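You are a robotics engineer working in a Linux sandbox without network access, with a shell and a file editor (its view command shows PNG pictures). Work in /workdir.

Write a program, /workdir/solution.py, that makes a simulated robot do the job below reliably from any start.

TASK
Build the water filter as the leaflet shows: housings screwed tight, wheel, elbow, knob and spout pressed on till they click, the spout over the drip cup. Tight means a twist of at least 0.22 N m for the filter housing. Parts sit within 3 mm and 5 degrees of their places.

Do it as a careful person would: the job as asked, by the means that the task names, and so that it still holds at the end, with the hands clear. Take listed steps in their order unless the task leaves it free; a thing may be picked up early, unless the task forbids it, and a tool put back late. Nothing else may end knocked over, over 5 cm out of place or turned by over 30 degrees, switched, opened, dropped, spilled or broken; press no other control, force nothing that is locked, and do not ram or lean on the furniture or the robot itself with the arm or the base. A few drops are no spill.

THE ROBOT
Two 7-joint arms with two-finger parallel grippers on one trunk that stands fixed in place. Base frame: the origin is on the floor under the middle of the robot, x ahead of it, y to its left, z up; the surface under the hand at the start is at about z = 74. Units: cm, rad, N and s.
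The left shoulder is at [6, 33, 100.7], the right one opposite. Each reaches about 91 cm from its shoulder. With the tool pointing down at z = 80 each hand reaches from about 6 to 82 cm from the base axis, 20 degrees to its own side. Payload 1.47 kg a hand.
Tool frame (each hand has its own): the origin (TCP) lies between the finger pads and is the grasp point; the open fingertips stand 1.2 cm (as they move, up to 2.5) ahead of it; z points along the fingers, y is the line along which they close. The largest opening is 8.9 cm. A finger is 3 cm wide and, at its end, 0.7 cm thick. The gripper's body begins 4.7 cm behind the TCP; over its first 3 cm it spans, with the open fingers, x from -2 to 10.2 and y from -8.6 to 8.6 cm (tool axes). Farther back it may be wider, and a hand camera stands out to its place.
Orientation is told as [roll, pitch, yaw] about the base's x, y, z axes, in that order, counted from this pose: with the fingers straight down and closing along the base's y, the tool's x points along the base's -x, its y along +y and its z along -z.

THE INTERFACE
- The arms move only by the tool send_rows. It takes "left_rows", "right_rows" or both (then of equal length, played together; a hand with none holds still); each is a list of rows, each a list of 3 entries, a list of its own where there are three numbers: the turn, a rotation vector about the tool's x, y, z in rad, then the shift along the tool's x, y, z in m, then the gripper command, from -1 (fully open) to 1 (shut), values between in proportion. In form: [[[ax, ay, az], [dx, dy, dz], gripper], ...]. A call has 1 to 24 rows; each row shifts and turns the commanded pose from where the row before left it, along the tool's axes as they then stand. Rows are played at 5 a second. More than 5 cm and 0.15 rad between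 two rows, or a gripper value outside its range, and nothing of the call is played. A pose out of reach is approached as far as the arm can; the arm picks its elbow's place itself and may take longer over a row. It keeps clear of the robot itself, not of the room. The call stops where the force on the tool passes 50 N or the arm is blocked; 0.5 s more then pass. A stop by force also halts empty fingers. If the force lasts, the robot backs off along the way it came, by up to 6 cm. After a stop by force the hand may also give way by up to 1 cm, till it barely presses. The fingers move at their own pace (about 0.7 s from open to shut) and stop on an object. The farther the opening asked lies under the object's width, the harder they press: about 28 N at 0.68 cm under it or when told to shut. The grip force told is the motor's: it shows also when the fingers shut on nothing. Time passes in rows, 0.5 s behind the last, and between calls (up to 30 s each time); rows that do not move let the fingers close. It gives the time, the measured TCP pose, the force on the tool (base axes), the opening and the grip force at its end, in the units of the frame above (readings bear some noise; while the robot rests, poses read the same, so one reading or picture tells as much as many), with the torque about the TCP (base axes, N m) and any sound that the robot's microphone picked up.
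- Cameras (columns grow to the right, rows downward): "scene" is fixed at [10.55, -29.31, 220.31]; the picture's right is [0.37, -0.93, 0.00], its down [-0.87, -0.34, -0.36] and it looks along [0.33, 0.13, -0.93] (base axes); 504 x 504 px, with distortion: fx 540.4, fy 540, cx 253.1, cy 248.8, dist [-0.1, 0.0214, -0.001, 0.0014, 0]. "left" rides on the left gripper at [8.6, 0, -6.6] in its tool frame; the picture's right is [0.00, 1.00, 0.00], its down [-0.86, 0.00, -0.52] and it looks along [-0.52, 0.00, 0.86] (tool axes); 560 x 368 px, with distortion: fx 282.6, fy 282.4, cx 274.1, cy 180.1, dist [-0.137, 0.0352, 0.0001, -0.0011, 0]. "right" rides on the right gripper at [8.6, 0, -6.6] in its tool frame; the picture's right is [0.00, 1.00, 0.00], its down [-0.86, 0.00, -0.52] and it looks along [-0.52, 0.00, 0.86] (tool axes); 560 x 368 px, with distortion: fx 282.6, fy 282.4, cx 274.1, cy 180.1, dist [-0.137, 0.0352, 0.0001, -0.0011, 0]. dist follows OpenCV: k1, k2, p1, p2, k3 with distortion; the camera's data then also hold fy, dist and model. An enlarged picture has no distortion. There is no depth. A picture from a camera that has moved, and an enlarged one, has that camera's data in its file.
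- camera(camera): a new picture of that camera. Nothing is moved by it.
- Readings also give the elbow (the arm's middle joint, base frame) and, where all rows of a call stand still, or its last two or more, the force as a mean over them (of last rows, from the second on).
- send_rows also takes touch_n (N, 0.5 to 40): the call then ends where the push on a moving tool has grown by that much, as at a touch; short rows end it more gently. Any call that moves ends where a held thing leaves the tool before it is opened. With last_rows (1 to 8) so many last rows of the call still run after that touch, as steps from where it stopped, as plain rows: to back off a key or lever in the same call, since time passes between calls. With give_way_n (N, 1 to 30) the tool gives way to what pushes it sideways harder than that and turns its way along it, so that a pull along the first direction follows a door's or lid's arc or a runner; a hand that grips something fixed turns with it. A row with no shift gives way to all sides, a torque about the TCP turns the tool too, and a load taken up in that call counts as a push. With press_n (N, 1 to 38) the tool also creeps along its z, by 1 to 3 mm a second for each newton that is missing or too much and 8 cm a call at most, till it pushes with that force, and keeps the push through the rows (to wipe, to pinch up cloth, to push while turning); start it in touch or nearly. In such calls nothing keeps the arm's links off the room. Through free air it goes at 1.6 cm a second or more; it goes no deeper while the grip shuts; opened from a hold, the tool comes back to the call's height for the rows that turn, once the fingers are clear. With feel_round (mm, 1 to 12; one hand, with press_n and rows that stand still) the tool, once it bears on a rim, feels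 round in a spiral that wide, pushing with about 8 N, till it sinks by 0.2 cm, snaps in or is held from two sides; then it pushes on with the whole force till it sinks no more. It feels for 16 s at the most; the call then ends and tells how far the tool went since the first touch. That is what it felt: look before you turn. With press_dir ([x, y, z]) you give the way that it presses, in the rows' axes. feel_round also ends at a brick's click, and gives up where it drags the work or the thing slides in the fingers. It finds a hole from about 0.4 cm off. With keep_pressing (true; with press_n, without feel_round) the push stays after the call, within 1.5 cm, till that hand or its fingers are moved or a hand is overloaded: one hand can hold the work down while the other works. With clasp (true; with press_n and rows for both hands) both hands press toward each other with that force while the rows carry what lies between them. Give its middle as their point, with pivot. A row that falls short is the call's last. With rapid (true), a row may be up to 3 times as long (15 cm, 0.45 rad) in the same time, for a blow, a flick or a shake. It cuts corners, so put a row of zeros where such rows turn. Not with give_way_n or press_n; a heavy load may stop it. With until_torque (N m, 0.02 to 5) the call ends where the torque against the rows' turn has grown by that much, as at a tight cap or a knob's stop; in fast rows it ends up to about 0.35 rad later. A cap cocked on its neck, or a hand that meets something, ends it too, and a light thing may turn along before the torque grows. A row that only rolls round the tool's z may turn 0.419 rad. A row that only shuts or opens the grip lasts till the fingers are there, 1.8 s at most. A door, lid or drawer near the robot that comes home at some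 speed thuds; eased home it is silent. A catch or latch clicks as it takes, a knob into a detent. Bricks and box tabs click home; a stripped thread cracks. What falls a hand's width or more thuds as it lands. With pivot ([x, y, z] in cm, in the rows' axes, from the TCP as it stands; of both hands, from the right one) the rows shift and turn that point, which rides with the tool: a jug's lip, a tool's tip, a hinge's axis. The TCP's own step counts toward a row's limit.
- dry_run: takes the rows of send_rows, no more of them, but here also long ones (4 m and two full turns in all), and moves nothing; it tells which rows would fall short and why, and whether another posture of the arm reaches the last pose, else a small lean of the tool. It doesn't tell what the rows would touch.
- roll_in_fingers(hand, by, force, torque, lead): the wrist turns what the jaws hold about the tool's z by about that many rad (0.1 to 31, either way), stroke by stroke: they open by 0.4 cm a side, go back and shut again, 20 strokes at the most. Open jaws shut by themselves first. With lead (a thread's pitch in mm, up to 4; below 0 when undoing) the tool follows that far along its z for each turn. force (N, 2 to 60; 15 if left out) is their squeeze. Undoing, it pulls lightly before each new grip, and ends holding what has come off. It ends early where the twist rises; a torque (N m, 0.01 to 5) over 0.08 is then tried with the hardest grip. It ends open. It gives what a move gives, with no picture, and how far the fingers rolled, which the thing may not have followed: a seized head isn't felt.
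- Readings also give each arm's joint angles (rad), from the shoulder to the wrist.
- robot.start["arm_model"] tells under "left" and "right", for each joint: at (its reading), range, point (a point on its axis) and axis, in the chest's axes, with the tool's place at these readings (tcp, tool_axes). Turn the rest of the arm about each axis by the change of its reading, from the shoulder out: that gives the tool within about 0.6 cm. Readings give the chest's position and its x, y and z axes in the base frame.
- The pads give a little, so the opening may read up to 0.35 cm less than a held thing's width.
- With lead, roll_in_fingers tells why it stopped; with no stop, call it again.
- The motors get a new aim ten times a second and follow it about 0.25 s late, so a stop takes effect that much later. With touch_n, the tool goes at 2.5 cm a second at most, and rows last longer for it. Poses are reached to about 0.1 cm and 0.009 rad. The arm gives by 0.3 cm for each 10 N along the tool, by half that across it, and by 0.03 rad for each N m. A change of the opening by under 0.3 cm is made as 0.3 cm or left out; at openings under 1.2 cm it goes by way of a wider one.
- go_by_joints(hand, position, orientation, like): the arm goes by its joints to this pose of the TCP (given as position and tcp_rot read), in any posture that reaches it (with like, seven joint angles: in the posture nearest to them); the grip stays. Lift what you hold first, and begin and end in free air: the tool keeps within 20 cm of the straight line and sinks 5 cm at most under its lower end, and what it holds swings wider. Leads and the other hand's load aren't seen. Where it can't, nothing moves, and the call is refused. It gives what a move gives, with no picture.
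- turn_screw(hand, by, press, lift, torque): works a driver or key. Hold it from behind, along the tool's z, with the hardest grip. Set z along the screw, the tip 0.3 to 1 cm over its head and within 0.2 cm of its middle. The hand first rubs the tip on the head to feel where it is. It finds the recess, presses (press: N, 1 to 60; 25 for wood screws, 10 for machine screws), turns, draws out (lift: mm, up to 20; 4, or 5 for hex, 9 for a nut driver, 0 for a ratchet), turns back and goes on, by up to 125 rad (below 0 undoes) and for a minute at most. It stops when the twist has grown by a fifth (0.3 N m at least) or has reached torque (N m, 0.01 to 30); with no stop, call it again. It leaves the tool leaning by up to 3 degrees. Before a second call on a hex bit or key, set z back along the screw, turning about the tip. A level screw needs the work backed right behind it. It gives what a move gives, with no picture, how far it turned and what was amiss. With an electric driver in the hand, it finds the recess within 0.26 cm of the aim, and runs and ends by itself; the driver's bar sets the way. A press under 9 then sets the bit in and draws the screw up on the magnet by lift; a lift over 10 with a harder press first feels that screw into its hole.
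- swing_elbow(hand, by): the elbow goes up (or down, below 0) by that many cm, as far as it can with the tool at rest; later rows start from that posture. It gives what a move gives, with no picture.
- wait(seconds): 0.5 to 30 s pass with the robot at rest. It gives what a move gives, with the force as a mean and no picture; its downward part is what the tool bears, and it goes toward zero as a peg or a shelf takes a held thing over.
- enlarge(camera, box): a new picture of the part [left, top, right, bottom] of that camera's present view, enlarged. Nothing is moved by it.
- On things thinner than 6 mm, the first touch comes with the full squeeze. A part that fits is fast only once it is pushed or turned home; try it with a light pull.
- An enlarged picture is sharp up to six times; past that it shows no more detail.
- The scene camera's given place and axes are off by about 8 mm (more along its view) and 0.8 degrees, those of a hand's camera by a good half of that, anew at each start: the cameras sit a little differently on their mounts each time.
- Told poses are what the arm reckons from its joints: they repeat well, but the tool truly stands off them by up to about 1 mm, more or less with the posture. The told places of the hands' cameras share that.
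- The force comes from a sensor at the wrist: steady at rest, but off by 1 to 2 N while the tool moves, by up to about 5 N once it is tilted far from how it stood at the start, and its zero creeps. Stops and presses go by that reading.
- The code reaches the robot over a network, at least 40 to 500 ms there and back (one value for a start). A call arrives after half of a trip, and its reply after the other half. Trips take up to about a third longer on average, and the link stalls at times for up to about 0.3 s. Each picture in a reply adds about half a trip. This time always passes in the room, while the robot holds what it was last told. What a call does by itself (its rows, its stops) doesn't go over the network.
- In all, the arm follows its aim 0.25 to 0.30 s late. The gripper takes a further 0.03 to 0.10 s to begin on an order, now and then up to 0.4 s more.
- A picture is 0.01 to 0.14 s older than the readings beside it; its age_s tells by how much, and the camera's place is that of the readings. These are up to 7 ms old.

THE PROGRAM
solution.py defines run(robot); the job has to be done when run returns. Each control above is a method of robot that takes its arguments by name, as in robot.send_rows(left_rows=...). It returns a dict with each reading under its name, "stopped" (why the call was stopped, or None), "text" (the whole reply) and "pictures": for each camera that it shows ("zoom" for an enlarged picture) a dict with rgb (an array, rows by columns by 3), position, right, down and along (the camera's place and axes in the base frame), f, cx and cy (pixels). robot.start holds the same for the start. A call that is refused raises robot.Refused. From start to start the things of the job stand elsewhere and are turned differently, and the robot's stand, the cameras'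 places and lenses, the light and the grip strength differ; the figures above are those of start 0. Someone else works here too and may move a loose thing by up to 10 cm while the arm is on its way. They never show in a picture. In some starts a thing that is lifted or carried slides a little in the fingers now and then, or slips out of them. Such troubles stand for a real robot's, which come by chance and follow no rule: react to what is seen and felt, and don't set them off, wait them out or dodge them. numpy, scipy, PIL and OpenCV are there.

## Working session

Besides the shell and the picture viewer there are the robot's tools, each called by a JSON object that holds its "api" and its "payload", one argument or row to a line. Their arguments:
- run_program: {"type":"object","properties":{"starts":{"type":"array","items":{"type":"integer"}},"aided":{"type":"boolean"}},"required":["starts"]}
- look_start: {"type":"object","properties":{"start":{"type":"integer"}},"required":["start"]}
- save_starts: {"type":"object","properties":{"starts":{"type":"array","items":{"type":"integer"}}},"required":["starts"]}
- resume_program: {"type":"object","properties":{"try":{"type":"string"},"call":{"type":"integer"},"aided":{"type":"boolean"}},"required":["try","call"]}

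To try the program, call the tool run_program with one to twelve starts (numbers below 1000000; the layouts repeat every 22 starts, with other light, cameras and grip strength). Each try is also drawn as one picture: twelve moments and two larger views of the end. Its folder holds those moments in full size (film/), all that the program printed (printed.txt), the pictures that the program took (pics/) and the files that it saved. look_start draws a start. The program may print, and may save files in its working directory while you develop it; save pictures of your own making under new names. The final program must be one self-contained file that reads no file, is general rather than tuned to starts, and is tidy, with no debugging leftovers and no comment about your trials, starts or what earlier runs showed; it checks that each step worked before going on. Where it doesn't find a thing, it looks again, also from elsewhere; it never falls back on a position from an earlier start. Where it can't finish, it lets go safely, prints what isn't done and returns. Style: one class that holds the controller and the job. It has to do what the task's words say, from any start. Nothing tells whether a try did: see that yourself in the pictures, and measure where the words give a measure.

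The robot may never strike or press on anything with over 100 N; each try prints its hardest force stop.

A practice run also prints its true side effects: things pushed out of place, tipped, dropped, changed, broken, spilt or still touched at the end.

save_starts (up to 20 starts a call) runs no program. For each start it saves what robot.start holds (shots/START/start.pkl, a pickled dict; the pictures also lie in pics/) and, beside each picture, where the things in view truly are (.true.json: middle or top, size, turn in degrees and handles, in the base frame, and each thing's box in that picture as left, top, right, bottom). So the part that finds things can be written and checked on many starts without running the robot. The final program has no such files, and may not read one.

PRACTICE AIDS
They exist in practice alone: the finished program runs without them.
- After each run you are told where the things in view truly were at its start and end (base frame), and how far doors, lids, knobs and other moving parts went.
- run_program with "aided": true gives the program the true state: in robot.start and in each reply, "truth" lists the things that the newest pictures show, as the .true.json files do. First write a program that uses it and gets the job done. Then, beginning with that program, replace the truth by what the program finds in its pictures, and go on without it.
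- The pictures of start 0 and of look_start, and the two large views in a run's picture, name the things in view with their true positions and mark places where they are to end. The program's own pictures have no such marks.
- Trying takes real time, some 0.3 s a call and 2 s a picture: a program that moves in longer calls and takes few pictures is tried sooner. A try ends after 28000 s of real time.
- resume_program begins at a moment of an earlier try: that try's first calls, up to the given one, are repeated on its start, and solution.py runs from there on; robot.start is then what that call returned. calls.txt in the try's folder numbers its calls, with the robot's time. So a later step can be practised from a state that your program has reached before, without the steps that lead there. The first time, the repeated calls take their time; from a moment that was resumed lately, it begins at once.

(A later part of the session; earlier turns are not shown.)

```bash
cd /workdir; wc -l src/*.py; cat src/a_geometry.py
```

```text
   238 src/a_geometry.py
   195 src/b_parts.py
   578 src/c_vision.py
   312 src/d_planning.py
   157 src/e_robot.py
   236 src/f_finding.py
   170 src/g_handling.py
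   251 src/h_job.py
  2137 total
"""Builds the water filter kit as its leaflet shows, with two arms and their hand cameras.

Lengths are in cm, angles in rad, forces in N. A pose is a 4 x 4 matrix. A part's own frame has
its origin under the part and z along its axis.
"""
import re
from collections import namedtuple
from contextlib import suppress
from functools import cache
from itertools import product
from types import SimpleNamespace

import cv2
import numpy as np
from scipy.spatial.transform import Rotation

X, Y, Z = np.eye(3)
TABLE, TABLE_FRONT = 74.0, 30.0
HANDS = ("left", "right")
FINGERS_DOWN = np.diag([-1.0, 1.0, -1.0])
WIDEST = 8.88
CROSSING = 20
STILL = (np.zeros(3), np.zeros(3))
EIGHTHS = np.arange(8) * np.pi / 4


# ---------------------------------------------------------------- poses

def unit(v):
    return v / np.maximum(np.linalg.norm(v, axis=-1, keepdims=True), 1e-9)


def turn(vector):
    return cv2.Rodrigues(np.array(vector, float))[0]


def turn_vector(matrix):
    return Rotation.from_matrix(matrix).as_rotvec()


def pose(place=(0, 0, 0), axes=np.eye(3)):
    result = np.eye(4)
    result[:3, :3], result[:3, 3] = axes, place
    return result


def yawed(place, yaw):
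    return pose(place, turn(Z * yaw))


def turns_of(count):
    """A full turn about z, in so many even steps."""
    return np.array([yawed((0, 0, 0), 2 * np.pi * index / count) for index in range(count)])


def is_upright(frame):
    return frame[2, 2] > 0.98


def twisted(twist):
    return pose(twist[:3], turn(twist[3:]))


def inverse(frame):
    return pose(-frame[:3, 3] @ frame[:3, :3], frame[:3, :3].T)


def carry(frame, points):
    return np.asarray(points, float) @ frame[:3, :3].T + frame[:3, 3]


def shifted(frame, shift):
    return pose(shift) @ frame


def axes_along(z, y_hint=Y):
    """Right-handed axes with the given z, and y as near to the hint as it can be."""
    z = unit(np.array(z, float))
    x = np.cross(y_hint, z)
    x = unit(x if np.linalg.norm(x) > 1e-6 else np.cross(Z, z) + np.cross(X, z))
    return np.column_stack([x, np.cross(z, x), z])


def heading(vector):
    return np.arctan2(vector[1], vector[0])


def angle_between(a, b):
    return np.arccos(np.clip(unit(np.array(a, float)) @ unit(np.array(b, float)), -1, 1))


# ---------------------------------------------------------------- shapes

Solid = namedtuple("Solid", "frame half bore is_round has_rims")


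def tube(low, high, radius, bore=0.0, at=(0, 0, 0), along=Z, has_rims=True):
    axes = axes_along(along)
    return Solid(pose(np.array(at) + axes[:, 2] * (low + high) / 2, axes),
                 np.array([radius, radius, (high - low) / 2]), bore, True, has_rims)


def hollow(mouth, end, radius, bore, depth):
    """The solids of a tube that is open at its mouth and shut at its other end."""
    way = np.sign(end - mouth)
    floor = mouth + way * depth
    return [tube(*sorted((mouth, end)), radius, bore), tube(*sorted((floor, floor + way * 0.1)), bore),
            tube(*sorted((floor + way * 0.02, end + way * 0.05)), bore + 0.08, has_rims=False)]


def box(low, high, frame=np.eye(4), has_rims=True):
    low, high = np.array(low, float), np.array(high, float)
    return Solid(frame @ pose((low + high) / 2), (high - low) / 2, 0.0, False, has_rims)


def shape_of(solids):
    """Packs solids into arrays."""
    frames, half, bore, is_round, _ = (np.array(column) for column in zip(*solids))
    return SimpleNamespace(solids=solids, frames=frames, half=half, bore=bore, is_round=is_round, creases={})


def creases(shape, spacing):
    """Points and tangents along a shape's rims and corners."""
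    points, tangents = [], []
    for frame, half, bore, is_round, _ in (solid for solid in shape.solids if solid.has_rims):
        if is_round:
            for radius in filter(None, (half[0], bore)):
                a = np.linspace(0, 2 * np.pi, max(12, int(2 * np.pi * radius / spacing)), False)
                for z in (-half[2], half[2]):
                    points.append(carry(frame, np.c_[radius * np.cos(a), radius * np.sin(a), z + 0 * a]))
                    tangents.append(np.c_[-np.sin(a), np.cos(a), 0 * a] @ frame[:3, :3].T)
            continue
        for axis in range(3):
            steps = np.arange(0.3 - half[axis], half[axis] - 0.2, spacing * 2)
            for signs in ((1, 1), (1, -1), (-1, 1), (-1, -1)):
                line = np.tile(np.insert(signs, axis, 0) * half, (len(steps), 1))
                line[:, axis] = steps
                points.append(carry(frame, line))
                tangents.append(np.tile(frame[:3, axis], (len(steps), 1)))
    return np.vstack(points), np.vstack(tangents)


def limbs(shape, eye, spacing):
    """Points and tangents along the lines where round solids turn away from the eye."""
    points, tangents = [np.empty((0, 3))], [np.empty((0, 3))]
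    for frame, half, _, is_round, _ in shape.solids:
        local = (eye - frame[:3, 3]) @ frame[:3, :3]
        distance = np.hypot(local[0], local[1])
        z = np.arange(0.12 - half[2], half[2] - 0.1, spacing)
        if is_round and distance > 1.2 * half[0]:
            for side in (-1, 1):
                a = heading(local) + side * np.arccos(half[0] / distance)
                points.append(carry(frame, np.c_[half[0] * np.cos(a) + 0 * z, half[0] * np.sin(a) + 0 * z, z]))
                tangents.append(np.tile(frame[:3, 2], (len(z), 1)))
    return np.vstack(points), np.vstack(tangents)


def hidden(shape, points, eye, grow=-0.03):
    """Which points the shape hides from the eye; all in the shape's frame."""
    axes, middles = shape.frames[:, :3, :3], shape.frames[:, None, :3, 3]
    start = (points - middles) @ axes
    way = (eye - points) @ axes + 1e-12
    half = shape.half[:, None] + grow
    first, second = (-half - start) / way, (half - start) / way
    near = np.minimum(first, second).max(-1).clip(0)
    far = np.maximum(first, second).min(-1).clip(None, 1)
    a = (way[..., :2] ** 2).sum(-1)
    b = (way * start)[..., :2].sum(-1)
    c = (start[..., :2] ** 2).sum(-1)

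    def within(radius):
        root = np.sqrt((b * b - a * (c - radius ** 2)).clip(0))
        return (-b - root) / a, (root - b) / a

    enter, leave = within(half[..., 0])
    is_round = shape.is_round[:, None]
    near, far = np.where(is_round, np.maximum(near, enter), near), np.where(is_round, np.minimum(far, leave), far)
    enter, leave = within(shape.bore[:, None] - grow)
    through_bore = (shape.bore[:, None] > 0) & (enter <= near) & (far <= leave)
    return ((near < far) & ~through_bore).any(0)


def distance_to(shape, points):
    """Signed distance from each point to the shape."""
    local = np.abs((points - shape.frames[:, None, :3, 3]) @ shape.frames[:, :3, :3])
    beyond = local - shape.half[:, None]
    radial = np.hypot(local[..., 0], local[..., 1])
    radial = np.maximum(radial - shape.half[:, None, 0], np.where(shape.bore > 0, shape.bore, -1e3)[:, None] - radial)
    beyond[shape.is_round, :, 0] = radial[shape.is_round]
    beyond[shape.is_round, :, 1] = -1e3
    return (np.linalg.norm(beyond.clip(0), axis=-1) + beyond.max(-1).clip(None, 0)).min(0)


def skin(shape, spacing):
    """Points spread over a shape's outside."""
    points = []
    for frame, half, bore, is_round, _ in shape.solids:
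        x, y, z = (np.linspace(-h, h, int(2 * h / spacing) + 2) for h in half)
        if is_round:
            radii = np.linspace(half[0], bore, int((half[0] - bore) / spacing) + 2)
            rings = [(half[0], level) for level in z] + [(r, level) for r in radii[1:] for level in z[[0, -1]]]
            for radius, level in rings:
                a = np.linspace(0, 2 * np.pi, int(2 * np.pi * radius / spacing) + 1, False)
                points.append(carry(frame, np.c_[radius * np.cos(a), radius * np.sin(a), level + 0 * a]))
        else:
            grid = np.stack(np.meshgrid(x, y, z), -1).reshape(-1, 3)
            points.append(carry(frame, grid[(np.abs(grid) > np.array(half) - 1e-6).any(1)]))
    return np.vstack(points)


def fingertip(gap):
    """How far the fingertips stand ahead of the TCP; they swing on an arc."""
    return np.sqrt(5.5 ** 2 - (gap / 2 - 0.9) ** 2) - 3.0


def fingers(gap):
    """The solids of both fingers and their links, in the tool's frame."""
    tip, pad = fingertip(gap), gap / 2
    return [solid for side in (np.eye(4), yawed((0, 0, 0), np.pi)) for solid in (
        box((-1.55, pad, tip - 1.2), (1.55, pad + 0.7, tip), side),
        box((-1.55, pad, tip - 4.3), (1.55, pad + 1.3, tip - 1.2), side),
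        box((-1.3, pad, tip - 5.2), (1.3, pad + 2.0, tip - 4.0), side),
        box((-1.3, pad, tip - 6.4), (1.3, pad + 3.6, tip - 5.2), side),
        box((-0.8, pad, tip - 9.5), (0.8, 5.8 + 0.33 * gap, tip - 6.4), side))]


FINGER_OUTLINE = np.vstack([np.linspace(*ends, 16) for ends in (  # from the middle of the pad's end
    ((1.1, -0.01, -0.1), (-1.1, -0.01, -0.1)), ((-1.45, -0.02, -0.5), (-1.45, -0.02, -3.2)),
    ((1.5, 0.66, -0.2), (1.5, 0.66, -1.3)), ((1.5, 0.3, -0.17), (1.5, 0.55, -0.17)))])
HAND_BODY = [box((-2.4, -5.3, -8), (2.4, 5.3, -4.7)), box((-3.6, -5.3, -15), (3.6, 5.3, -8)),
             box((-5.7, -2.2, -12.2), (-3, 2.2, -8.2)), box((7.3, -1.5, -10.3), (11.2, 1.5, -6.5)),
             box((3, -0.6, -13), (8, 0.6, -9)), tube(-19, -15, 5.4)]
BODY_POINTS = skin(shape_of(HAND_BODY), 1.3)


@cache
def hand_points(gap):
    return np.vstack([skin(shape_of(fingers(gap)), 0.7), BODY_POINTS])
```

```bash
cd /workdir; cat src/b_parts.py
```

```text
# ---------------------------------------------------------------- the kit

COLOURS = {  # brightness, warmth and greenness beside the table's wood: means, then spreads
    "wood": ((-0.1, 0.03, 0.0), (0.7, 0.17, 0.06)), "white": ((0.4, -0.5, -0.04), (0.35, 0.18, 0.06)),
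    "grey": ((-0.3, -0.6, -0.05), (0.35, 0.15, 0.06)), "black": ((-0.75, -0.53, -0.06), (0.45, 0.18, 0.06)),
    "glass": ((0.05, -0.72, -0.03), (0.3, 0.18, 0.06)), "chrome": ((0.1, -0.48, -0.04), (0.7, 0.22, 0.07)),
    "blue": ((-0.4, -1.42, -0.1), (0.5, 0.35, 0.12)), "red": ((-0.25, 0.4, -0.36), (0.5, 0.3, 0.14)),
    "orange": ((-0.25, 0.48, -0.1), (0.5, 0.2, 0.07)), "yellow": ((0.0, 0.65, 0.3), (0.5, 0.35, 0.14)),
    "green": ((-0.5, -0.8, 0.45), (0.5, 0.35, 0.2))}
UPRIGHT, SIDE, OTHER_SIDE, OVER = (0, 0, 0), (0, 90, 0), (0, -90, 0), (0, 180, 0)


def hold(width, span, floors, spins=(0.0,), at=(0, 0, 0), turned=(0, 0, 0), cost=0.0):
    """A line that the jaws can close on: its width, its span, and the floors the fingers may reach down to."""
    return SimpleNamespace(width=width, span=span, floors=floors, spins=spins, cost=cost,
                           frame=pose(at, turn(np.radians(turned))))


def grasps_of(shape, holds, leans=range(-90, 91, 15), setbacks=(0, 0.75, 1.5)):
    """The tool poses in which a shape can be gripped, the best first."""
    grasps = []
    for hold, lean, back in product(holds, np.radians(leans), setbacks):
        side, tip, axes = 1 if lean >= 0 else -1, fingertip(hold.width), turn(Y * lean) @ FINGERS_DOWN
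        for (rank, floor), spin in product(enumerate(hold.floors), hold.spins):
            corner = np.array([side * (1.55 * np.cos(2 * lean) + back), 0, floor])
            tool = pose(corner - axes @ [-1.55 * side, 0, tip], axes)
            x, _, z = carry(inverse(tool), np.outer(np.linspace(*hold.span, 20), Z)).T
            covered = np.mean((np.abs(x) < 1.3) & (z < tip) & (z > tip - 4.3))
            tool = hold.frame @ yawed((0, 0, 0), spin) @ tool
            if covered > 0.45 and distance_to(shape, carry(tool, hand_points(hold.width + 0.3)[::2])).min() > 0:
                cost = hold.cost + 0.5 * rank + 1.5 * abs(lean) + 0.3 * (side < 0) + 0.5 * back + 2 * (1 - covered)
                grasps.append(SimpleNamespace(tool=tool, width=hold.width, cost=cost, is_rough=False))
    return sorted(grasps, key=lambda grasp: grasp.cost)


def straight_grasps(kind):
    return [grasp for grasp in kind.grasps if grasp.tool[2, 2] < -0.999]


def rough_grasps(thing):
    """Grasps across a thing's outline as it lies, from any side; it may turn as the jaws close."""
    points, holds = carry(thing.frame, thing.kind.shape.skin), []
    low, top = points[:, 2].min(), points[:, 2].max()
    floor = max(low + 0.2, (low + top) / 2 - 0.6)
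    for spin, offset in product(np.arange(12) * np.pi / 12, (0, -0.7, 0.7)):
        x, y, _ = (points @ turn(Z * spin)).T
        if np.ptp(y) < WIDEST - 1.2:
            middle = turn(Z * spin) @ (x.mean() + offset, (y.min() + y.max()) / 2, 0)
            holds.append(hold(round(np.ptp(y), 1), (floor, min(top, floor + 2)), (floor,), (spin, spin + np.pi), middle,
                              cost=np.ptp(y) + 2 * abs(offset)))
            holds[-1].frame = inverse(thing.frame) @ holds[-1].frame
    grasps = grasps_of(thing.kind.shape, holds, (0, 15, 30, -30, 45), [0])
    return [SimpleNamespace(**{**vars(grasp), "is_rough": True}) for grasp in grasps]


def kind(name, holds=(), symmetry=24, rests=(UPRIGHT,), tumbles=(), raised=(), reversible=False, **solids):
    """A kind of thing, with its solids by colour.

    rests are the turns that it may be laid out in on the table, tumbles those that it may fall into,
    raised the heights at which it may stand on a holder, twins the moves after which it looks the same.
    """
    shape = shape_of([solid for group in solids.values() for solid in group])
    coats = [skin(shape_of(group), 0.2) for group in solids.values()]
    tints = np.repeat([list(COLOURS).index(colour) for colour in solids], [len(coat) for coat in coats])
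    order = np.random.default_rng(0).permutation(len(tints))
    shape.skin, shape.tints = np.vstack(coats)[order], tints[order]
    rests, tumbles = ([pose(-Z * (shape.skin @ tilt[2]).min() * (tilt[2, 2] < 1), tilt) for tilt in map(turn, np.radians(turns))]
                      for turns in (rests, tumbles))
    flips = [np.eye(4), pose(Z * shape.skin[:, 2].max(), turn(Y * np.pi))][:1 + reversible]
    return SimpleNamespace(name=name, solids=solids, shape=shape, middle=shape.skin.mean(0), symmetry=symmetry,
                           rests=rests, tumbles=tumbles, raised=[pose(Z * height) for height in raised],
                           grasps=grasps_of(shape, holds), twins=np.vstack([flip @ turns_of(symmetry) for flip in flips]))


def strip_to_press():
    """A kind of thing whose grasps set the lower edge of the shut fingertips on it."""
    strip = kind("strip to press on", symmetry=2, grey=[tube(0, 0.1, 0.1)])
    for lean in np.radians((0, 15, -15, 30, -30, 50)):
        axes = turn(Y * lean) @ FINGERS_DOWN
        tool = pose(-axes @ (-1.55 * np.sign(lean), 0, fingertip(0)), axes)
        strip.grasps.append(SimpleNamespace(tool=tool, width=0.0, cost=4 * abs(lean)))
    return strip


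def bend(middle, radius, first, last, thickness):
    """A pipe's bend in the y-z plane, as short tubes."""
    angles = np.linspace(first, last, 5)
    knots = middle + radius * np.c_[0 * angles, np.cos(angles), np.sin(angles)]
    return [tube(0, np.linalg.norm(b - a), thickness, at=a, along=b - a, has_rims=False) for a, b in zip(knots, knots[1:])]


STAGES = [np.array([x, 0.6, 0]) for x in (-10.83, -2.53, 5.77)]
INLET, OUTLET = np.array([-16.22, 0.6, 0]), np.array([13.59, 2.0, 0])
VALVE, HOLDER = np.array([16.02, -2.79, 0]), np.array([13.59, -8.4, 0])

BASE = kind("base", symmetry=1,
            white=[box((-18.02, -4.75, 0.45), (18.02, 4.75, 2.52)), box((-17.7, -4.44, 2.5), (17.7, 4.44, 2.8), has_rims=False),
                   tube(2.8, 4.7, 1.09, 0.6, OUTLET), tube(2.8, 4.32, 0.99, 0.48, INLET),
                   tube(0.3, 1.4, 3.43, 2.96, HOLDER), tube(0.3, 0.7, 2.96, at=HOLDER, has_rims=False),
                   *(tube(2.8, 4.29, 2.24, 1.93, at) for at in STAGES)],
            blue=[tube(2.8, 4.57, 0.61, at=at) for at in STAGES],
            chrome=[tube(2.8, 3.2, 0.86, at=VALVE), tube(3.2, 4.23, 0.4, at=VALVE)])
RING = kind("sealing ring", [hold(0.98, (0.08, 0.5), (0.08,), (0, np.pi), Y * 2.26)], raised=[1.2], reversible=True,
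            red=[tube(0, 0.4, 2.78, 2.32)])
SEDIMENT, CARBON, MINERAL = (
    kind(f"{name} cartridge", [hold(3.56, (4.4, 7), (4.4,)), hold(3.56, (2.4, 5), (2.4,), cost=1.0)], rests=[UPRIGHT, SIDE],
         reversible=True, **{colour: [tube(0, 6.87, 1.78, 0.64)]})
    for name, colour in (("sediment", "white"), ("carbon", "black"), ("mineral", "orange")))
CAP = kind("cartridge cap", [hold(1.38, (1.25, 2.15), (1.25,)), hold(4.32, (0.25, 1), (0.25,), cost=1.0),
                             hold(4.32, (-0.75, 0), (-0.75, -1.2), turned=OVER, cost=2.0)], tumbles=[(0, 144, 0)],
           blue=[*hollow(0, 0.98, 2.16, 1.88, 0.68), tube(0.98, 2.12, 0.68)])
HOUSING = kind("filter housing", [hold(5.5, (7.1, 9.25), (7.1,)), hold(5.38, (3.6, 6.2), (3.6,), cost=1.0),
                                  hold(5.38, (-3.4, -0.8), (-3.4,), turned=OVER, cost=2.0)], rests=[UPRIGHT, SIDE],
               glass=[tube(0, 6.97, 2.69)], white=[tube(6.97, 9.3, 2.75), tube(9.3, 10.72, 0.59)])
BAR = kind("top bar", [hold(2.56, (1.2, 2.75), (1.2,), np.arange(6) * np.pi / 6)], symmetry=2, tumbles=[(90, 0, 0)],
           blue=[tube(0, 2.72, 1.3, 0.64), *(solid for side in (-1, 1) for solid in (
               tube(0, 1.12, 1.3, 0.64, X * side * 8.3), box((side * 4.15 - 3.1, -0.79, 0.1), (side * 4.15 + 3.1, 0.79, 1.04))))])
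KNOB = kind("knob", [hold(2.34, (0.5, 2.0), (0.5,)), hold(2.34, (-1.5, 0), (-1.5,), turned=OVER, cost=2.0)],
            rests=[UPRIGHT, SIDE], tumbles=[OVER], green=hollow(0, 1.98, 1.17, 0.4, 1.3))
WHEEL = kind("wheel", [hold(3.2, (1.1, 2.1), (1.1, 0.5)), hold(3.2, (-2.05, -1.05), (-2.05, -2.7), turned=OVER, cost=2.0),
                       hold(2.15, (-0.5, 0.5), (-0.7,), at=Z * 1.07, turned=(90, 0, 0), cost=2.5)],
             rests=[UPRIGHT, SIDE, OVER], raised=[1.4], yellow=[tube(0, 1.0, 0.59), tube(1.0, 2.11, 1.61)])
ELBOW = kind("elbow", [hold(1.8, (1.6, 3.5), (1.6,), (np.pi / 2, -np.pi / 2)),
                       hold(3.3, (2.0, 3.35), (1.6, 1.0, 0.4), (0, np.pi), Y * 0.74, cost=0.5),
                       *(hold(3.3, (-0.6, 0.6), (-0.75,), (0, np.pi), (0, 0.74, 2.67), side, 1.5) for side in (SIDE, OTHER_SIDE)),
                       *(hold(3.55, (-0.45, 0.45), (-0.75,), (np.pi / 2, -np.pi / 2), Z * 1.78, side, 2.5) for side in (SIDE, OTHER_SIDE)),
                       *(hold(width, (-0.35, 0.35), (-0.75,), (spin, spin + np.pi), at, side, 3.0) for side in (SIDE, OTHER_SIDE)
                         for width, spin, at in ((1.0, 0, Z * 0.35), (1.46, np.pi / 2, (0, 1.9, 2.67))))],
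             symmetry=1, rests=[SIDE, OTHER_SIDE], raised=[1.13],
             grey=[tube(0, 1.27, 0.5), tube(1.27, 3.55, 0.9),
                   tube(0.6, 2.05, 0.63, at=Z * 2.67, along=Y, has_rims=False),
                   tube(2.05, 2.39, 0.73, at=Z * 2.67, along=Y, has_rims=False)])
COLLAR = kind("spout collar", [hold(3.54, (0.25, 1.3), (0.25,)), hold(3.54, (-1.3, 0), (-1.3,), turned=OVER, cost=2.0)],
              tumbles=[(0, 111, 0), OVER], chrome=[tube(0, 1.3, 1.75, 1.13), tube(1.3, 1.92, 1.42, 1.13)])
CUP = kind("drip cup", [hold(5.82, (0.9, 2.15), (0.9,)), hold(5.82, (-1.6, 0), (-1.6,), turned=OVER, cost=2.0)],
           tumbles=[SIDE, OVER], grey=hollow(2.13, 0, 2.91, 2.6, 1.83))
GRID = kind("drip grid", [hold(5.1, (1.7, 2.55), (1.9, 0.5)), hold(5.1, (-2, 0), (-2,), turned=OVER, cost=2.0)],
            tumbles=[SIDE, OVER], chrome=hollow(0, 2.5, 2.54, 2.3, 2.3))
SPOUT = kind("spout", [hold(1.2, (7.6, 10.6), (7.5,), [-np.pi / 2]), hold(1.2, (7.6, 10.6), (7.5,), [np.pi / 2], cost=5.0),
                       hold(1.2, (5, 7.5), (5,), (0, np.pi), cost=6.0)], symmetry=1, rests=[SIDE, OTHER_SIDE], raised=[0.6],
             chrome=[tube(0, 1.8, 0.6), tube(1.8, 2.3, 1.3), tube(2.3, 10, 0.6, has_rims=False),
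                     *bend(np.array([0, -3, 10]), 3, 0, np.pi / 2, 0.6),
                     tube(3, 7.5, 0.6, at=Z * 13, along=-Y, has_rims=False),
                     *bend(np.array([0, -7.5, 10]), 3, np.pi / 2, np.pi, 0.6),
                     tube(8.4, 10, 0.6, at=Y * -10.5, has_rims=False)])
STAND = kind("spout's stand", symmetry=1, wood=[box((-2.55, -17.8, 0), (2.55, 2.5, 2.4))],
             black=[tube(2.4, 2.41, 0.56, at=Y * -9.7), tube(2.4, 2.41, 0.66, at=Y * -15.2)])
NEXT_KIT = kind("kit next to the filter's", symmetry=1, wood=[box((-1.7, -4.9, 0), (6.6, 16, 2.4))],
                green=[tube(2.4, 7.7, 0.5, at=Y * y) for y in (0, 6, 12)],
                chrome=[tube(2.4, top, radius, at=(4.7, y, 0), has_rims=False)
                        for top, radius in ((10, 1.3), (14.9, 0.7)) for y in (-3.1, 2.9, 8.9)],
                white=[box((12.6, -8.2, 0), (21.1, -3.8, 8.2)), box((12.5, 0.1, 0), (24.7, 16, 1.5))])
STRIP = strip_to_press()
SEARCH_ORDER = [[BAR, RING, CAP, MINERAL, KNOB, WHEEL, HOUSING], [CUP, SEDIMENT, CARBON, GRID, COLLAR], [ELBOW, SPOUT]]


def thing_at(kind, frame, score=1.0, flat=True):
    """A thing as it is known: where it is, how sure that is, and whether it rests on the table or a holder."""
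    return SimpleNamespace(kind=kind, frame=frame, score=score, flat=flat)


def among(item, items):
    return any(item is other for other in items)


def seat(kind, at, height, depth, drop=0.0, clicks=False):
    """A part's place on the base, how deep it goes in there, and how far above it the fingers let go."""
    frame = pose(at + Z * height)
    return SimpleNamespace(kind=kind, frame=frame, frames=frame @ turns_of(kind.symmetry), depth=depth, drop=drop, clicks=clicks)


TIGHT = 0.3
SEATS = [*(seat(RING, at, 2.8, 0.2, drop=1.65) for at in STAGES),
         *(seat(kind, at, 2.8, 1.8) for kind, at in zip((SEDIMENT, CARBON, MINERAL), STAGES)),
         *(seat(CAP, at, 9.0, 0.8) for at in STAGES),
         *(seat(HOUSING, at, 3.3, 7.5, drop=0.6) for at in STAGES),
         seat(BAR, STAGES[1], 12.68, 1.4), seat(KNOB, VALVE, 3.1, 1.2, clicks=True),
         seat(ELBOW, INLET, 3.05, 1.3, clicks=True), seat(WHEEL, STAGES[1], 14.45, 1.0, clicks=True),
         seat(COLLAR, OUTLET, 2.8, 1.95), seat(CUP, HOLDER, 0.77, 0.7), seat(GRID, HOLDER, 1.15, 1.8),
         seat(SPOUT, OUTLET, 2.9, 1.9, clicks=True)]


def built(seats):
    """The base with a part in each of these seats, as one kind of thing."""
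    solids = dict(BASE.solids)
    for seat in seats:
        for colour, group in seat.kind.solids.items():
            solids[colour] = solids.get(colour, []) + [solid._replace(frame=seat.frame @ solid.frame) for solid in group]
    return kind("base", symmetry=1, **solids)


def last_seat(kind):
    return [seat for seat in SEATS if seat.kind is kind][-1]
```

```bash
cd /workdir; sed -n 1,330p src/c_vision.py
```

```text
# ---------------------------------------------------------------- pictures

def camera_of(picture):
    axes = np.column_stack([picture["right"], picture["down"], picture["along"]])
    return pose(picture["position"], Rotation.from_matrix(axes).as_matrix())


def tones_of(rgb):
    return np.log(np.float32(rgb) + 8) @ np.float32([[1 / 3, 1, -0.5], [1 / 3, 0, 1], [1 / 3, -1, -0.5]])


def lens_of(picture, tool):
    """A hand camera: its told place, its error there, and how like each colour its pixel values are."""
    tones = tones_of(picture["rgb"][::3, ::3].reshape(-1, 3))
    wood = np.median(tones[tones[:, 1] > np.percentile(tones[:, 1], 90) - 0.25], 0)
    tones = tones_of(np.indices((64, 64, 64)).reshape(3, -1).T * 4 + 1.5) - wood
    likeness = [np.exp(-0.5 * np.square((tones - mean) / deviation).sum(1)) for mean, deviation in COLOURS.values()]
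    return SimpleNamespace(told=inverse(tool) @ camera_of(picture), error=np.zeros(6),
                           likeness=np.uint8(255 * np.column_stack(likeness)))


def view_of(picture, lens, tool, gap):
    """A picture with its told camera pose, its edge field and the part that the fingers leave clear."""
    logs = np.log(cv2.GaussianBlur(picture["rgb"].astype(np.float32), (0, 0), 1.0) + 25)
    gx, gy = (cv2.Sobel(logs, cv2.CV_32F, dx, 1 - dx, scale=1 / 8) for dx in (1, 0))
    xx, xy, yy = ((a * b).mean(2) for a, b in ((gx, gx), (gx, gy), (gy, gy)))
    grain = np.float32(2.5 * np.median(xx + yy) + 1e-5)
    view = SimpleNamespace(rgb=cv2.GaussianBlur(picture["rgb"], (0, 0), 0.6), lens=lens, tool=tool, gap=gap, blockers=[],
                           edges=np.dstack([xx - yy, 2 * xy, xx + yy]) / grain, told=camera_of(picture),
                           dist=picture["dist"], focal=np.array([picture["f"], picture["fy"]]),
                           middle=np.array([picture["cx"], picture["cy"]]), clear=np.ones(logs.shape[:2], np.uint8))
    view.clear = clear_of(view, [(shape_of(fingers(gap)), tool)])
    return view


def clear_of(view, placed):
    """The view's mask of clear pixels, less those that the placed shapes cover."""
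    covered = np.zeros_like(view.clear)
    for shape, frame in placed:
        for solid in shape.solids:
            outline = pixels_of(view, carry(frame, skin(shape_of([solid]), solid.half.max() / 2)))
            outline = outline[np.abs(outline).max(1) < 2000].round().astype(np.int32)
            if len(outline):
                cv2.fillConvexPoly(covered, cv2.convexHull(outline), 1)
    return view.clear & cv2.erode(1 - covered, np.ones((7, 7)), borderValue=0)


def colours_at(view, pixels):
    """How like each of the colours the picture is at the pixels, from 0 to 255."""
    red, green, blue = np.moveaxis(sample(view.rgb, pixels).astype(np.int32) >> 2, -1, 0)
    return view.lens.likeness.take(red << 12 | green << 6 | blue, axis=0)


def camera_in(view):
    """Where the camera truly was, by what is known of its lens's place on the hand."""
    return view.told @ twisted(view.lens.error)


def pixels_of(view, points, camera=None):
    """Where points show in a view; those that it cannot show are put far outside it."""
    local = carry(inverse(camera_in(view) if camera is None else camera), points)
    x, y = np.moveaxis(local[..., :2] / local[..., 2:].clip(1e-3), -1, 0).clip(-50, 50)
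    r2 = x * x + y * y
    k1, k2, p1, p2, _ = view.dist
    gain = 1 + r2 * (k1 + k2 * r2)
    bent = np.stack([x * gain + 2 * p1 * x * y + p2 * (r2 + 2 * x * x),
                     y * gain + 2 * p2 * x * y + p1 * (r2 + 2 * y * y)], -1)
    return np.where((r2 < 2.5)[..., None], bent * view.focal + view.middle, -1e4)


def sample(image, pixels):
    grid = pixels.astype(np.float32)
    return cv2.remap(image, grid if grid.ndim == 3 else grid[None], None, cv2.INTER_LINEAR)


def unblocked(view, points):
    """Which points lie in the picture, with neither the fingers nor a known thing before them."""
    if not len(points):
        return np.zeros(0, bool)
    free = sample(view.clear, pixels_of(view, points))[0] > 0
    eye, middle = camera_in(view)[:3, 3], points.mean(0)
    sight = eye + np.linspace(0, 1, 30)[:, None] * (middle - eye)
    for shape, frame in view.blockers:
        back = inverse(frame)
        if distance_to(shape, carry(back, sight)).min() < np.linalg.norm(points - middle, axis=1).max() + 1:
            free &= ~hidden(shape, carry(back, points), carry(back, eye), -0.08)
    return free


def visible_edges(view, shape, frame, spacing):
    """The shape's edges that this view should show: points, pixels and picture normals."""
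    eye = carry(inverse(frame), camera_in(view)[:3, 3])
    if spacing not in shape.creases:
        shape.creases[spacing] = creases(shape, spacing)
    points, tangents = (np.vstack(pair) for pair in zip(shape.creases[spacing], limbs(shape, eye, spacing)))
    shown = ~hidden(shape, points, eye)
    points, tangents = carry(frame, points[shown]), tangents[shown] @ frame[:3, :3].T
    pixels = pixels_of(view, points)
    ahead = pixels_of(view, points + 0.01 * tangents) - pixels
    shown = unblocked(view, points)
    return points[shown], pixels[shown], unit(ahead[shown])[:, ::-1] * [1, -1]


def finger_edges(view):
    """The outlines of both fingertips in a view: points, pixels and picture normals."""
    points = FINGER_OUTLINE + (0, view.gap / 2, fingertip(view.gap))
    points = carry(view.tool, np.vstack([points, points * (1, -1, 1)]))
    pixels = pixels_of(view, points)
    return points, pixels, unit(np.gradient(pixels.reshape(8, -1, 2), axis=1)).reshape(-1, 2)[:, ::-1] * [1, -1]


def edge_strength(view, pixels, normals):
    """Contrast across the normals, and all contrast, in units of the picture's grain."""
    field = sample(view.edges, pixels)
    nx, ny = normals[:, :1], normals[:, 1:]
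    return field[..., 0] * (nx * nx - ny * ny) + field[..., 1] * 2 * nx * ny, field[..., 2]


def edge_agreement(view, pixels, normals):
    across, total = edge_strength(view, pixels, normals)
    return across / (total + 3)


def edge_match(view, pixels, normals):
    """How plainly an edge shows at or next to each pixel, from 0 to 1."""
    return edge_agreement(view, pixels[:, None] + np.array([-1, 0, 1])[:, None] * normals[:, None], normals).max(1)


def nudged(frame, twist, pivot):
    """The frame after a shift twist[:3] and a turn twist[3:] about the pivot."""
    return pose(pivot + twist[:3], turn(twist[3:])) @ pose(-pivot) @ frame


def fit_edges(views, shape, frame, freedoms, reach, spacing=0.25, lenses=()):
    """Moves a pose till the shape's edges lie on those in the views.

    freedoms are twists about the shape's middle, each as long as the pose may be off that way;
    reach is how far edges are sought. The places of the given lenses on their hands are fitted too,
    and once they are near, to the fingers as well.
    Returns the pose and the share of edge points that found an edge.
    """
    freedoms = np.reshape(freedoms, (-1, 6))
    start, pivot = frame, carry(frame, shape.frames[:, :3, 3].mean(0))
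    own, play = len(freedoms), np.array([0.45] * 3 + [0.007] * 3)
    values = np.concatenate([np.zeros(own), *(lens.error / play for lens in lenses)])
    for width in reach * np.array([1, 0.5, 0.25, 0.12]):
        rows, offsets, strengths, scales = [], [], [], []
        for view, on_fingers in product(views, (False, True) if lenses and reach < 0.5 else [False]):
            points, pixels, normals = finger_edges(view) if on_fingers else visible_edges(view, shape, frame, spacing)
            if len(points) < 5:
                continue
            scale = view.focal[0] / np.linalg.norm(points - camera_in(view)[:3, 3], axis=1).mean()
            moved = [pixels if on_fingers else pixels_of(view, carry(nudged(np.eye(4), 1e-3 * twist, pivot), points))
                     for twist in freedoms]
            moved += [pixels_of(view, points, camera_in(view) @ twisted(1e-3 * twist)) if lens is view.lens else pixels
                      for lens in lenses for twist in np.diag(play)]
            rows.append(np.stack([((m - pixels) * normals).sum(1) for m in moved], 1) * 1e3 / scale)
            steps = np.linspace(-1, 1, 41) * max(2.5 * width * scale, 4)
            across = edge_strength(view, pixels[:, None] + steps[:, None] * normals[:, None], normals)[0]
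            before, peak, after = across[:, :-2], across[:, 1:-1], across[:, 2:]
            fine = 0.5 * (before - after) / np.minimum(before - 2 * peak + after, -1e-6)
            offsets.append((steps[1:-1] + fine.clip(-1, 1) * (steps[1] - steps[0])) / scale)
            strengths.append(np.where((peak > before) & (peak >= after), peak.clip(0) / (peak.clip(0) + 8), 0))
            scales.append(np.full((len(points), 1), max(width, 0.7 / scale, 0.03)))
        if not rows:
            return start, 0.0
        rows, offsets, strengths, scales = (np.vstack(v) for v in (rows, offsets, strengths, scales))
        change = np.zeros_like(values)
        for _ in range(6):
            weights = strengths * np.exp(-0.5 * ((offsets - (rows @ change)[:, None]) / scales) ** 2)
            found = weights.max(1)
            goal = (weights ** 2 * offsets).sum(1) / ((weights ** 2).sum(1) + 1e-9)
            trust = found / (found + 0.25) / scales[:, 0] ** 2 * spacing / 2
            change = np.linalg.solve(rows.T @ (rows * trust[:, None]) + np.eye(len(values)),
                                     rows.T @ (goal * trust) - values)
        values += change
        frame = nudged(start, values[:own] @ freedoms, pivot)
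        for lens, error in zip(lenses, values[own:].reshape(-1, 6)):
            lens.error = error * play
    return frame, found.mean()


def freedoms_of(shifts=(), turns=()):
    return [np.r_[s, 0, 0, 0] for s in shifts] + [np.r_[0, 0, 0, t] for t in turns]


# ---------------------------------------------------------------- finding things

MAP_LOW, MAP_CELL, MAP_SIZE = np.array([22.0, -72.0]), 0.4, (211, 341)
MAP_INDICES = np.moveaxis(np.indices(MAP_SIZE), 0, -1)
MAP = MAP_LOW + MAP_CELL * MAP_INDICES
FLOOR_LOW, FLOOR_CELL, FLOOR_SIZE = np.array([-30.0, -90.0]), 0.25, np.array([560, 720])


def cells_of(points):
    cells = ((points[..., :2] - FLOOR_LOW) / FLOOR_CELL).astype(int).clip(0, FLOOR_SIZE - 1)
    return cells[..., 0], cells[..., 1]


def from_above(view, height):
    """Where the map's cells show in the view, at a height over the table, and how steeply."""
    knots = np.insert(MAP[::5, ::5], 2, TABLE + height, -1)
    found = np.dstack([pixels_of(view, knots), unit(camera_in(view)[:3, 3] - knots)[..., 2]])
    found = sample(np.float32(found), MAP_INDICES[..., ::-1] / 5)
    return found[..., :2], found[..., 2]


def map_cells(points):
    cells = np.round((points[..., :2] - MAP_LOW) / MAP_CELL).astype(int).clip(0, np.subtract(MAP_SIZE, 1))
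    return cells[..., 0], cells[..., 1]


def unexplained(view, things, room):
    """The view's mask of pixels that show neither fingers, nor known things, nor the room."""
    rows, columns = view.clear.shape
    pixels = np.moveaxis(np.mgrid[2:columns:4, 2:rows:4], 0, -1).swapaxes(0, 1)
    rays = cv2.undistortPoints(((pixels - view.middle) / view.focal).reshape(-1, 1, 2), np.eye(3), np.array(view.dist))
    camera = camera_in(view)
    rays = np.insert(rays.reshape(pixels.shape), 2, 1, -1) @ camera[:3, :3].T
    open_table = room[map_cells(camera[:3, 3] + rays * (TABLE - camera[2, 3]) / rays[..., 2:].clip(None, -0.01))] == 0
    open_table = cv2.resize(np.uint8(open_table), (columns, rows), interpolation=cv2.INTER_NEAREST)
    return open_table & clear_of(view, [(thing.kind.shape, thing.frame) for thing in things])


def colour_maps(views, things, room):
    """A function that gives, for a height, the views' mean likeness of each map cell to each colour."""
    masks = [unexplained(view, things, cv2.erode(room, square(7))) for view in views]

    @cache
    def maps_at(height):
        total, weights = 0, 0.15
        for view, mask in zip(views, masks):
            pixels, steepness = from_above(view, height)
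            weight = sample(mask, pixels) * steepness ** 3
            total, weights = total + colours_at(view, pixels) * weight[..., None], weights + weight
        return np.moveaxis(total / weights[..., None], -1, 0).astype(np.uint8, order="C")
    return maps_at


def template_of(kind, rest):
    """Points on a resting thing's top and underside, and points round it, with colours and weights."""
    points = carry(rest, kind.shape.skin)
    order = np.argsort(points[:, 2])
    low = points[:, :2].min(0) - 2
    cells = np.round((points[:, :2] - low) / 0.25).astype(int)
    top, bottom = np.full((2, *cells.max(0) + 9), -1)
    top[tuple(cells[order].T)], bottom[tuple(cells[order[::-1]].T)] = order, order[::-1]
    inside, outside = (0.25 * cv2.distanceTransform(np.uint8(mask), cv2.DIST_L2, 3) for mask in (top >= 0, top < 0))
    shuffled, core = np.random.default_rng(0).permutation, inside >= min(0.45, inside.max())
    own = shuffled(np.r_[top[core], top[core], bottom[core]])[:int(14 + 1.2 * core.sum() ** 0.5)]
    around = low + 0.25 * shuffled(np.argwhere((outside > 0.7) & (outside < 1.3)))[:len(own)]
    return (np.vstack([points[own], np.c_[around, points[own, 2]]]), np.tile(kind.shape.tints[own], 2),
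            np.repeat([1, -0.7], len(own)) / len(own))


def is_round(kind, frame):
    return kind.symmetry > 2 and abs(frame[2, 2]) > 0.99


def proposals(maps_at, kind, rests, allowed):
    """For each spot where the colours fit a kind of thing, best first: its cell and likely poses."""
    scores, poses = [], []
    for rest in rests:
        points, tints, weights = template_of(kind, rest)
        middle = points[weights > 0].mean(0) * [1, 1, 0]
        sector = 2 * np.pi / (kind.symmetry if rest[2, 2] > 0.99 else 1)
        step = np.clip(2.6 / np.ptp(points, axis=0).max(), 0.07, 0.4)
        for yaw in [0] if is_round(kind, rest) else np.arange(0, sector, step):
            placing = yawed((0, 0, 0), yaw) @ pose(-middle)
            corners = 60 - np.round(carry(placing, points)[:, :2] / MAP_CELL).astype(int)
            score = np.zeros(np.add(MAP_SIZE, 120), np.float32)
            for (x, y), height, tint, weight in zip(corners, points[:, 2], tints, np.float32(weights)):
                score[x:x + MAP_SIZE[0], y:y + MAP_SIZE[1]] += maps_at(round(height))[tint] * weight
            scores.append(np.uint8(score[60:-60, 60:-60].clip(0)))
            poses.append(placing @ rest)
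    scores = np.array(scores)
    best = cv2.blur(np.float32(scores.max(0)), (2, 2))
    peaks = np.argwhere((best == cv2.dilate(best, square(3))) & allowed & (best > 10))
    for x, y in sorted(peaks, key=lambda cell: -best[tuple(cell)]):
        chosen = []
        for index in np.argsort(-scores[:, max(x - 1, 0):x + 2, max(y - 1, 0):y + 2].max((1, 2)).astype(int)):
            frame = shifted(poses[index], (*MAP[x, y], TABLE))
            if is_round(kind, frame) or len(chosen) < 8 and all(np.abs(frame - other).max() > 0.55 for other in chosen):
                chosen.append(frame)
        yield (x, y), chosen


def agreement(views, kind, frame):
    """How well the views bear out a thing at this pose, by its colours and its edges, from 0 to 1."""
    scores, weights = [], []
    for view in views:
        _, pixels, normals = visible_edges(view, kind.shape, frame, 0.3)
        eye, points = carry(inverse(frame), camera_in(view)[:3, 3]), kind.shape.skin[:200 + len(kind.shape.skin) // 50]
        shown = np.flatnonzero(~hidden(kind.shape, points, eye) & unblocked(view, carry(frame, points)))
        if len(pixels) > 8 and len(shown) > 5:
            likeness = colours_at(view, pixels_of(view, carry(frame, points[shown])))[0]
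            likeness = likeness[np.arange(len(shown)), kind.shape.tints[shown]]
            scores.append([likeness.mean() / 255, edge_match(view, pixels, normals).mean()])
            weights.append(len(pixels) / np.linalg.norm(eye))
    colour, edges = np.average(scores, 0, weights) if scores else (0, 0)
    return min(colour / 0.35, 1) * edges


def best_views(views, frame, kind, count=3):
    """The views that show most of a thing, from nearest and from unlike sides."""
    points = carry(frame, kind.shape.skin[:30])
    sights = np.array([view.told[:3, 3] for view in views]) - points[0]
    worth = np.array([unblocked(view, points).mean() ** 2 for view in views]) / np.linalg.norm(sights, axis=1)
    chosen = []
    while len(chosen) < count and worth.max() > 0:
        chosen.append(views[worth.argmax()])
        worth *= (np.linalg.norm(unit(sights) - unit(sights[worth.argmax()]), axis=1) / 0.6).clip(0, 1) ** 0.7
    return chosen


def square(size):
    return np.ones((2 * round(size / MAP_CELL / 2) + 1,) * 2, np.uint8)


def bare_table(views, things=()):
    """Which map cells some view shows as wood, and which ones the things hide in all views."""
    wood, framed, seen = np.zeros((3, *MAP_SIZE), bool)
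    for view in views:
        pixels, steepness = from_above(view, 0)
        clear = clear_of(view, [(thing.kind.shape, thing.frame) for thing in things])
        shown = (sample(view.clear, pixels) > 0) & (steepness > 0.45)
        wood |= shown & (colours_at(view, pixels)[..., 0] > 70)
        framed, seen = framed | shown, seen | shown & (sample(clear, pixels) > 0)
```

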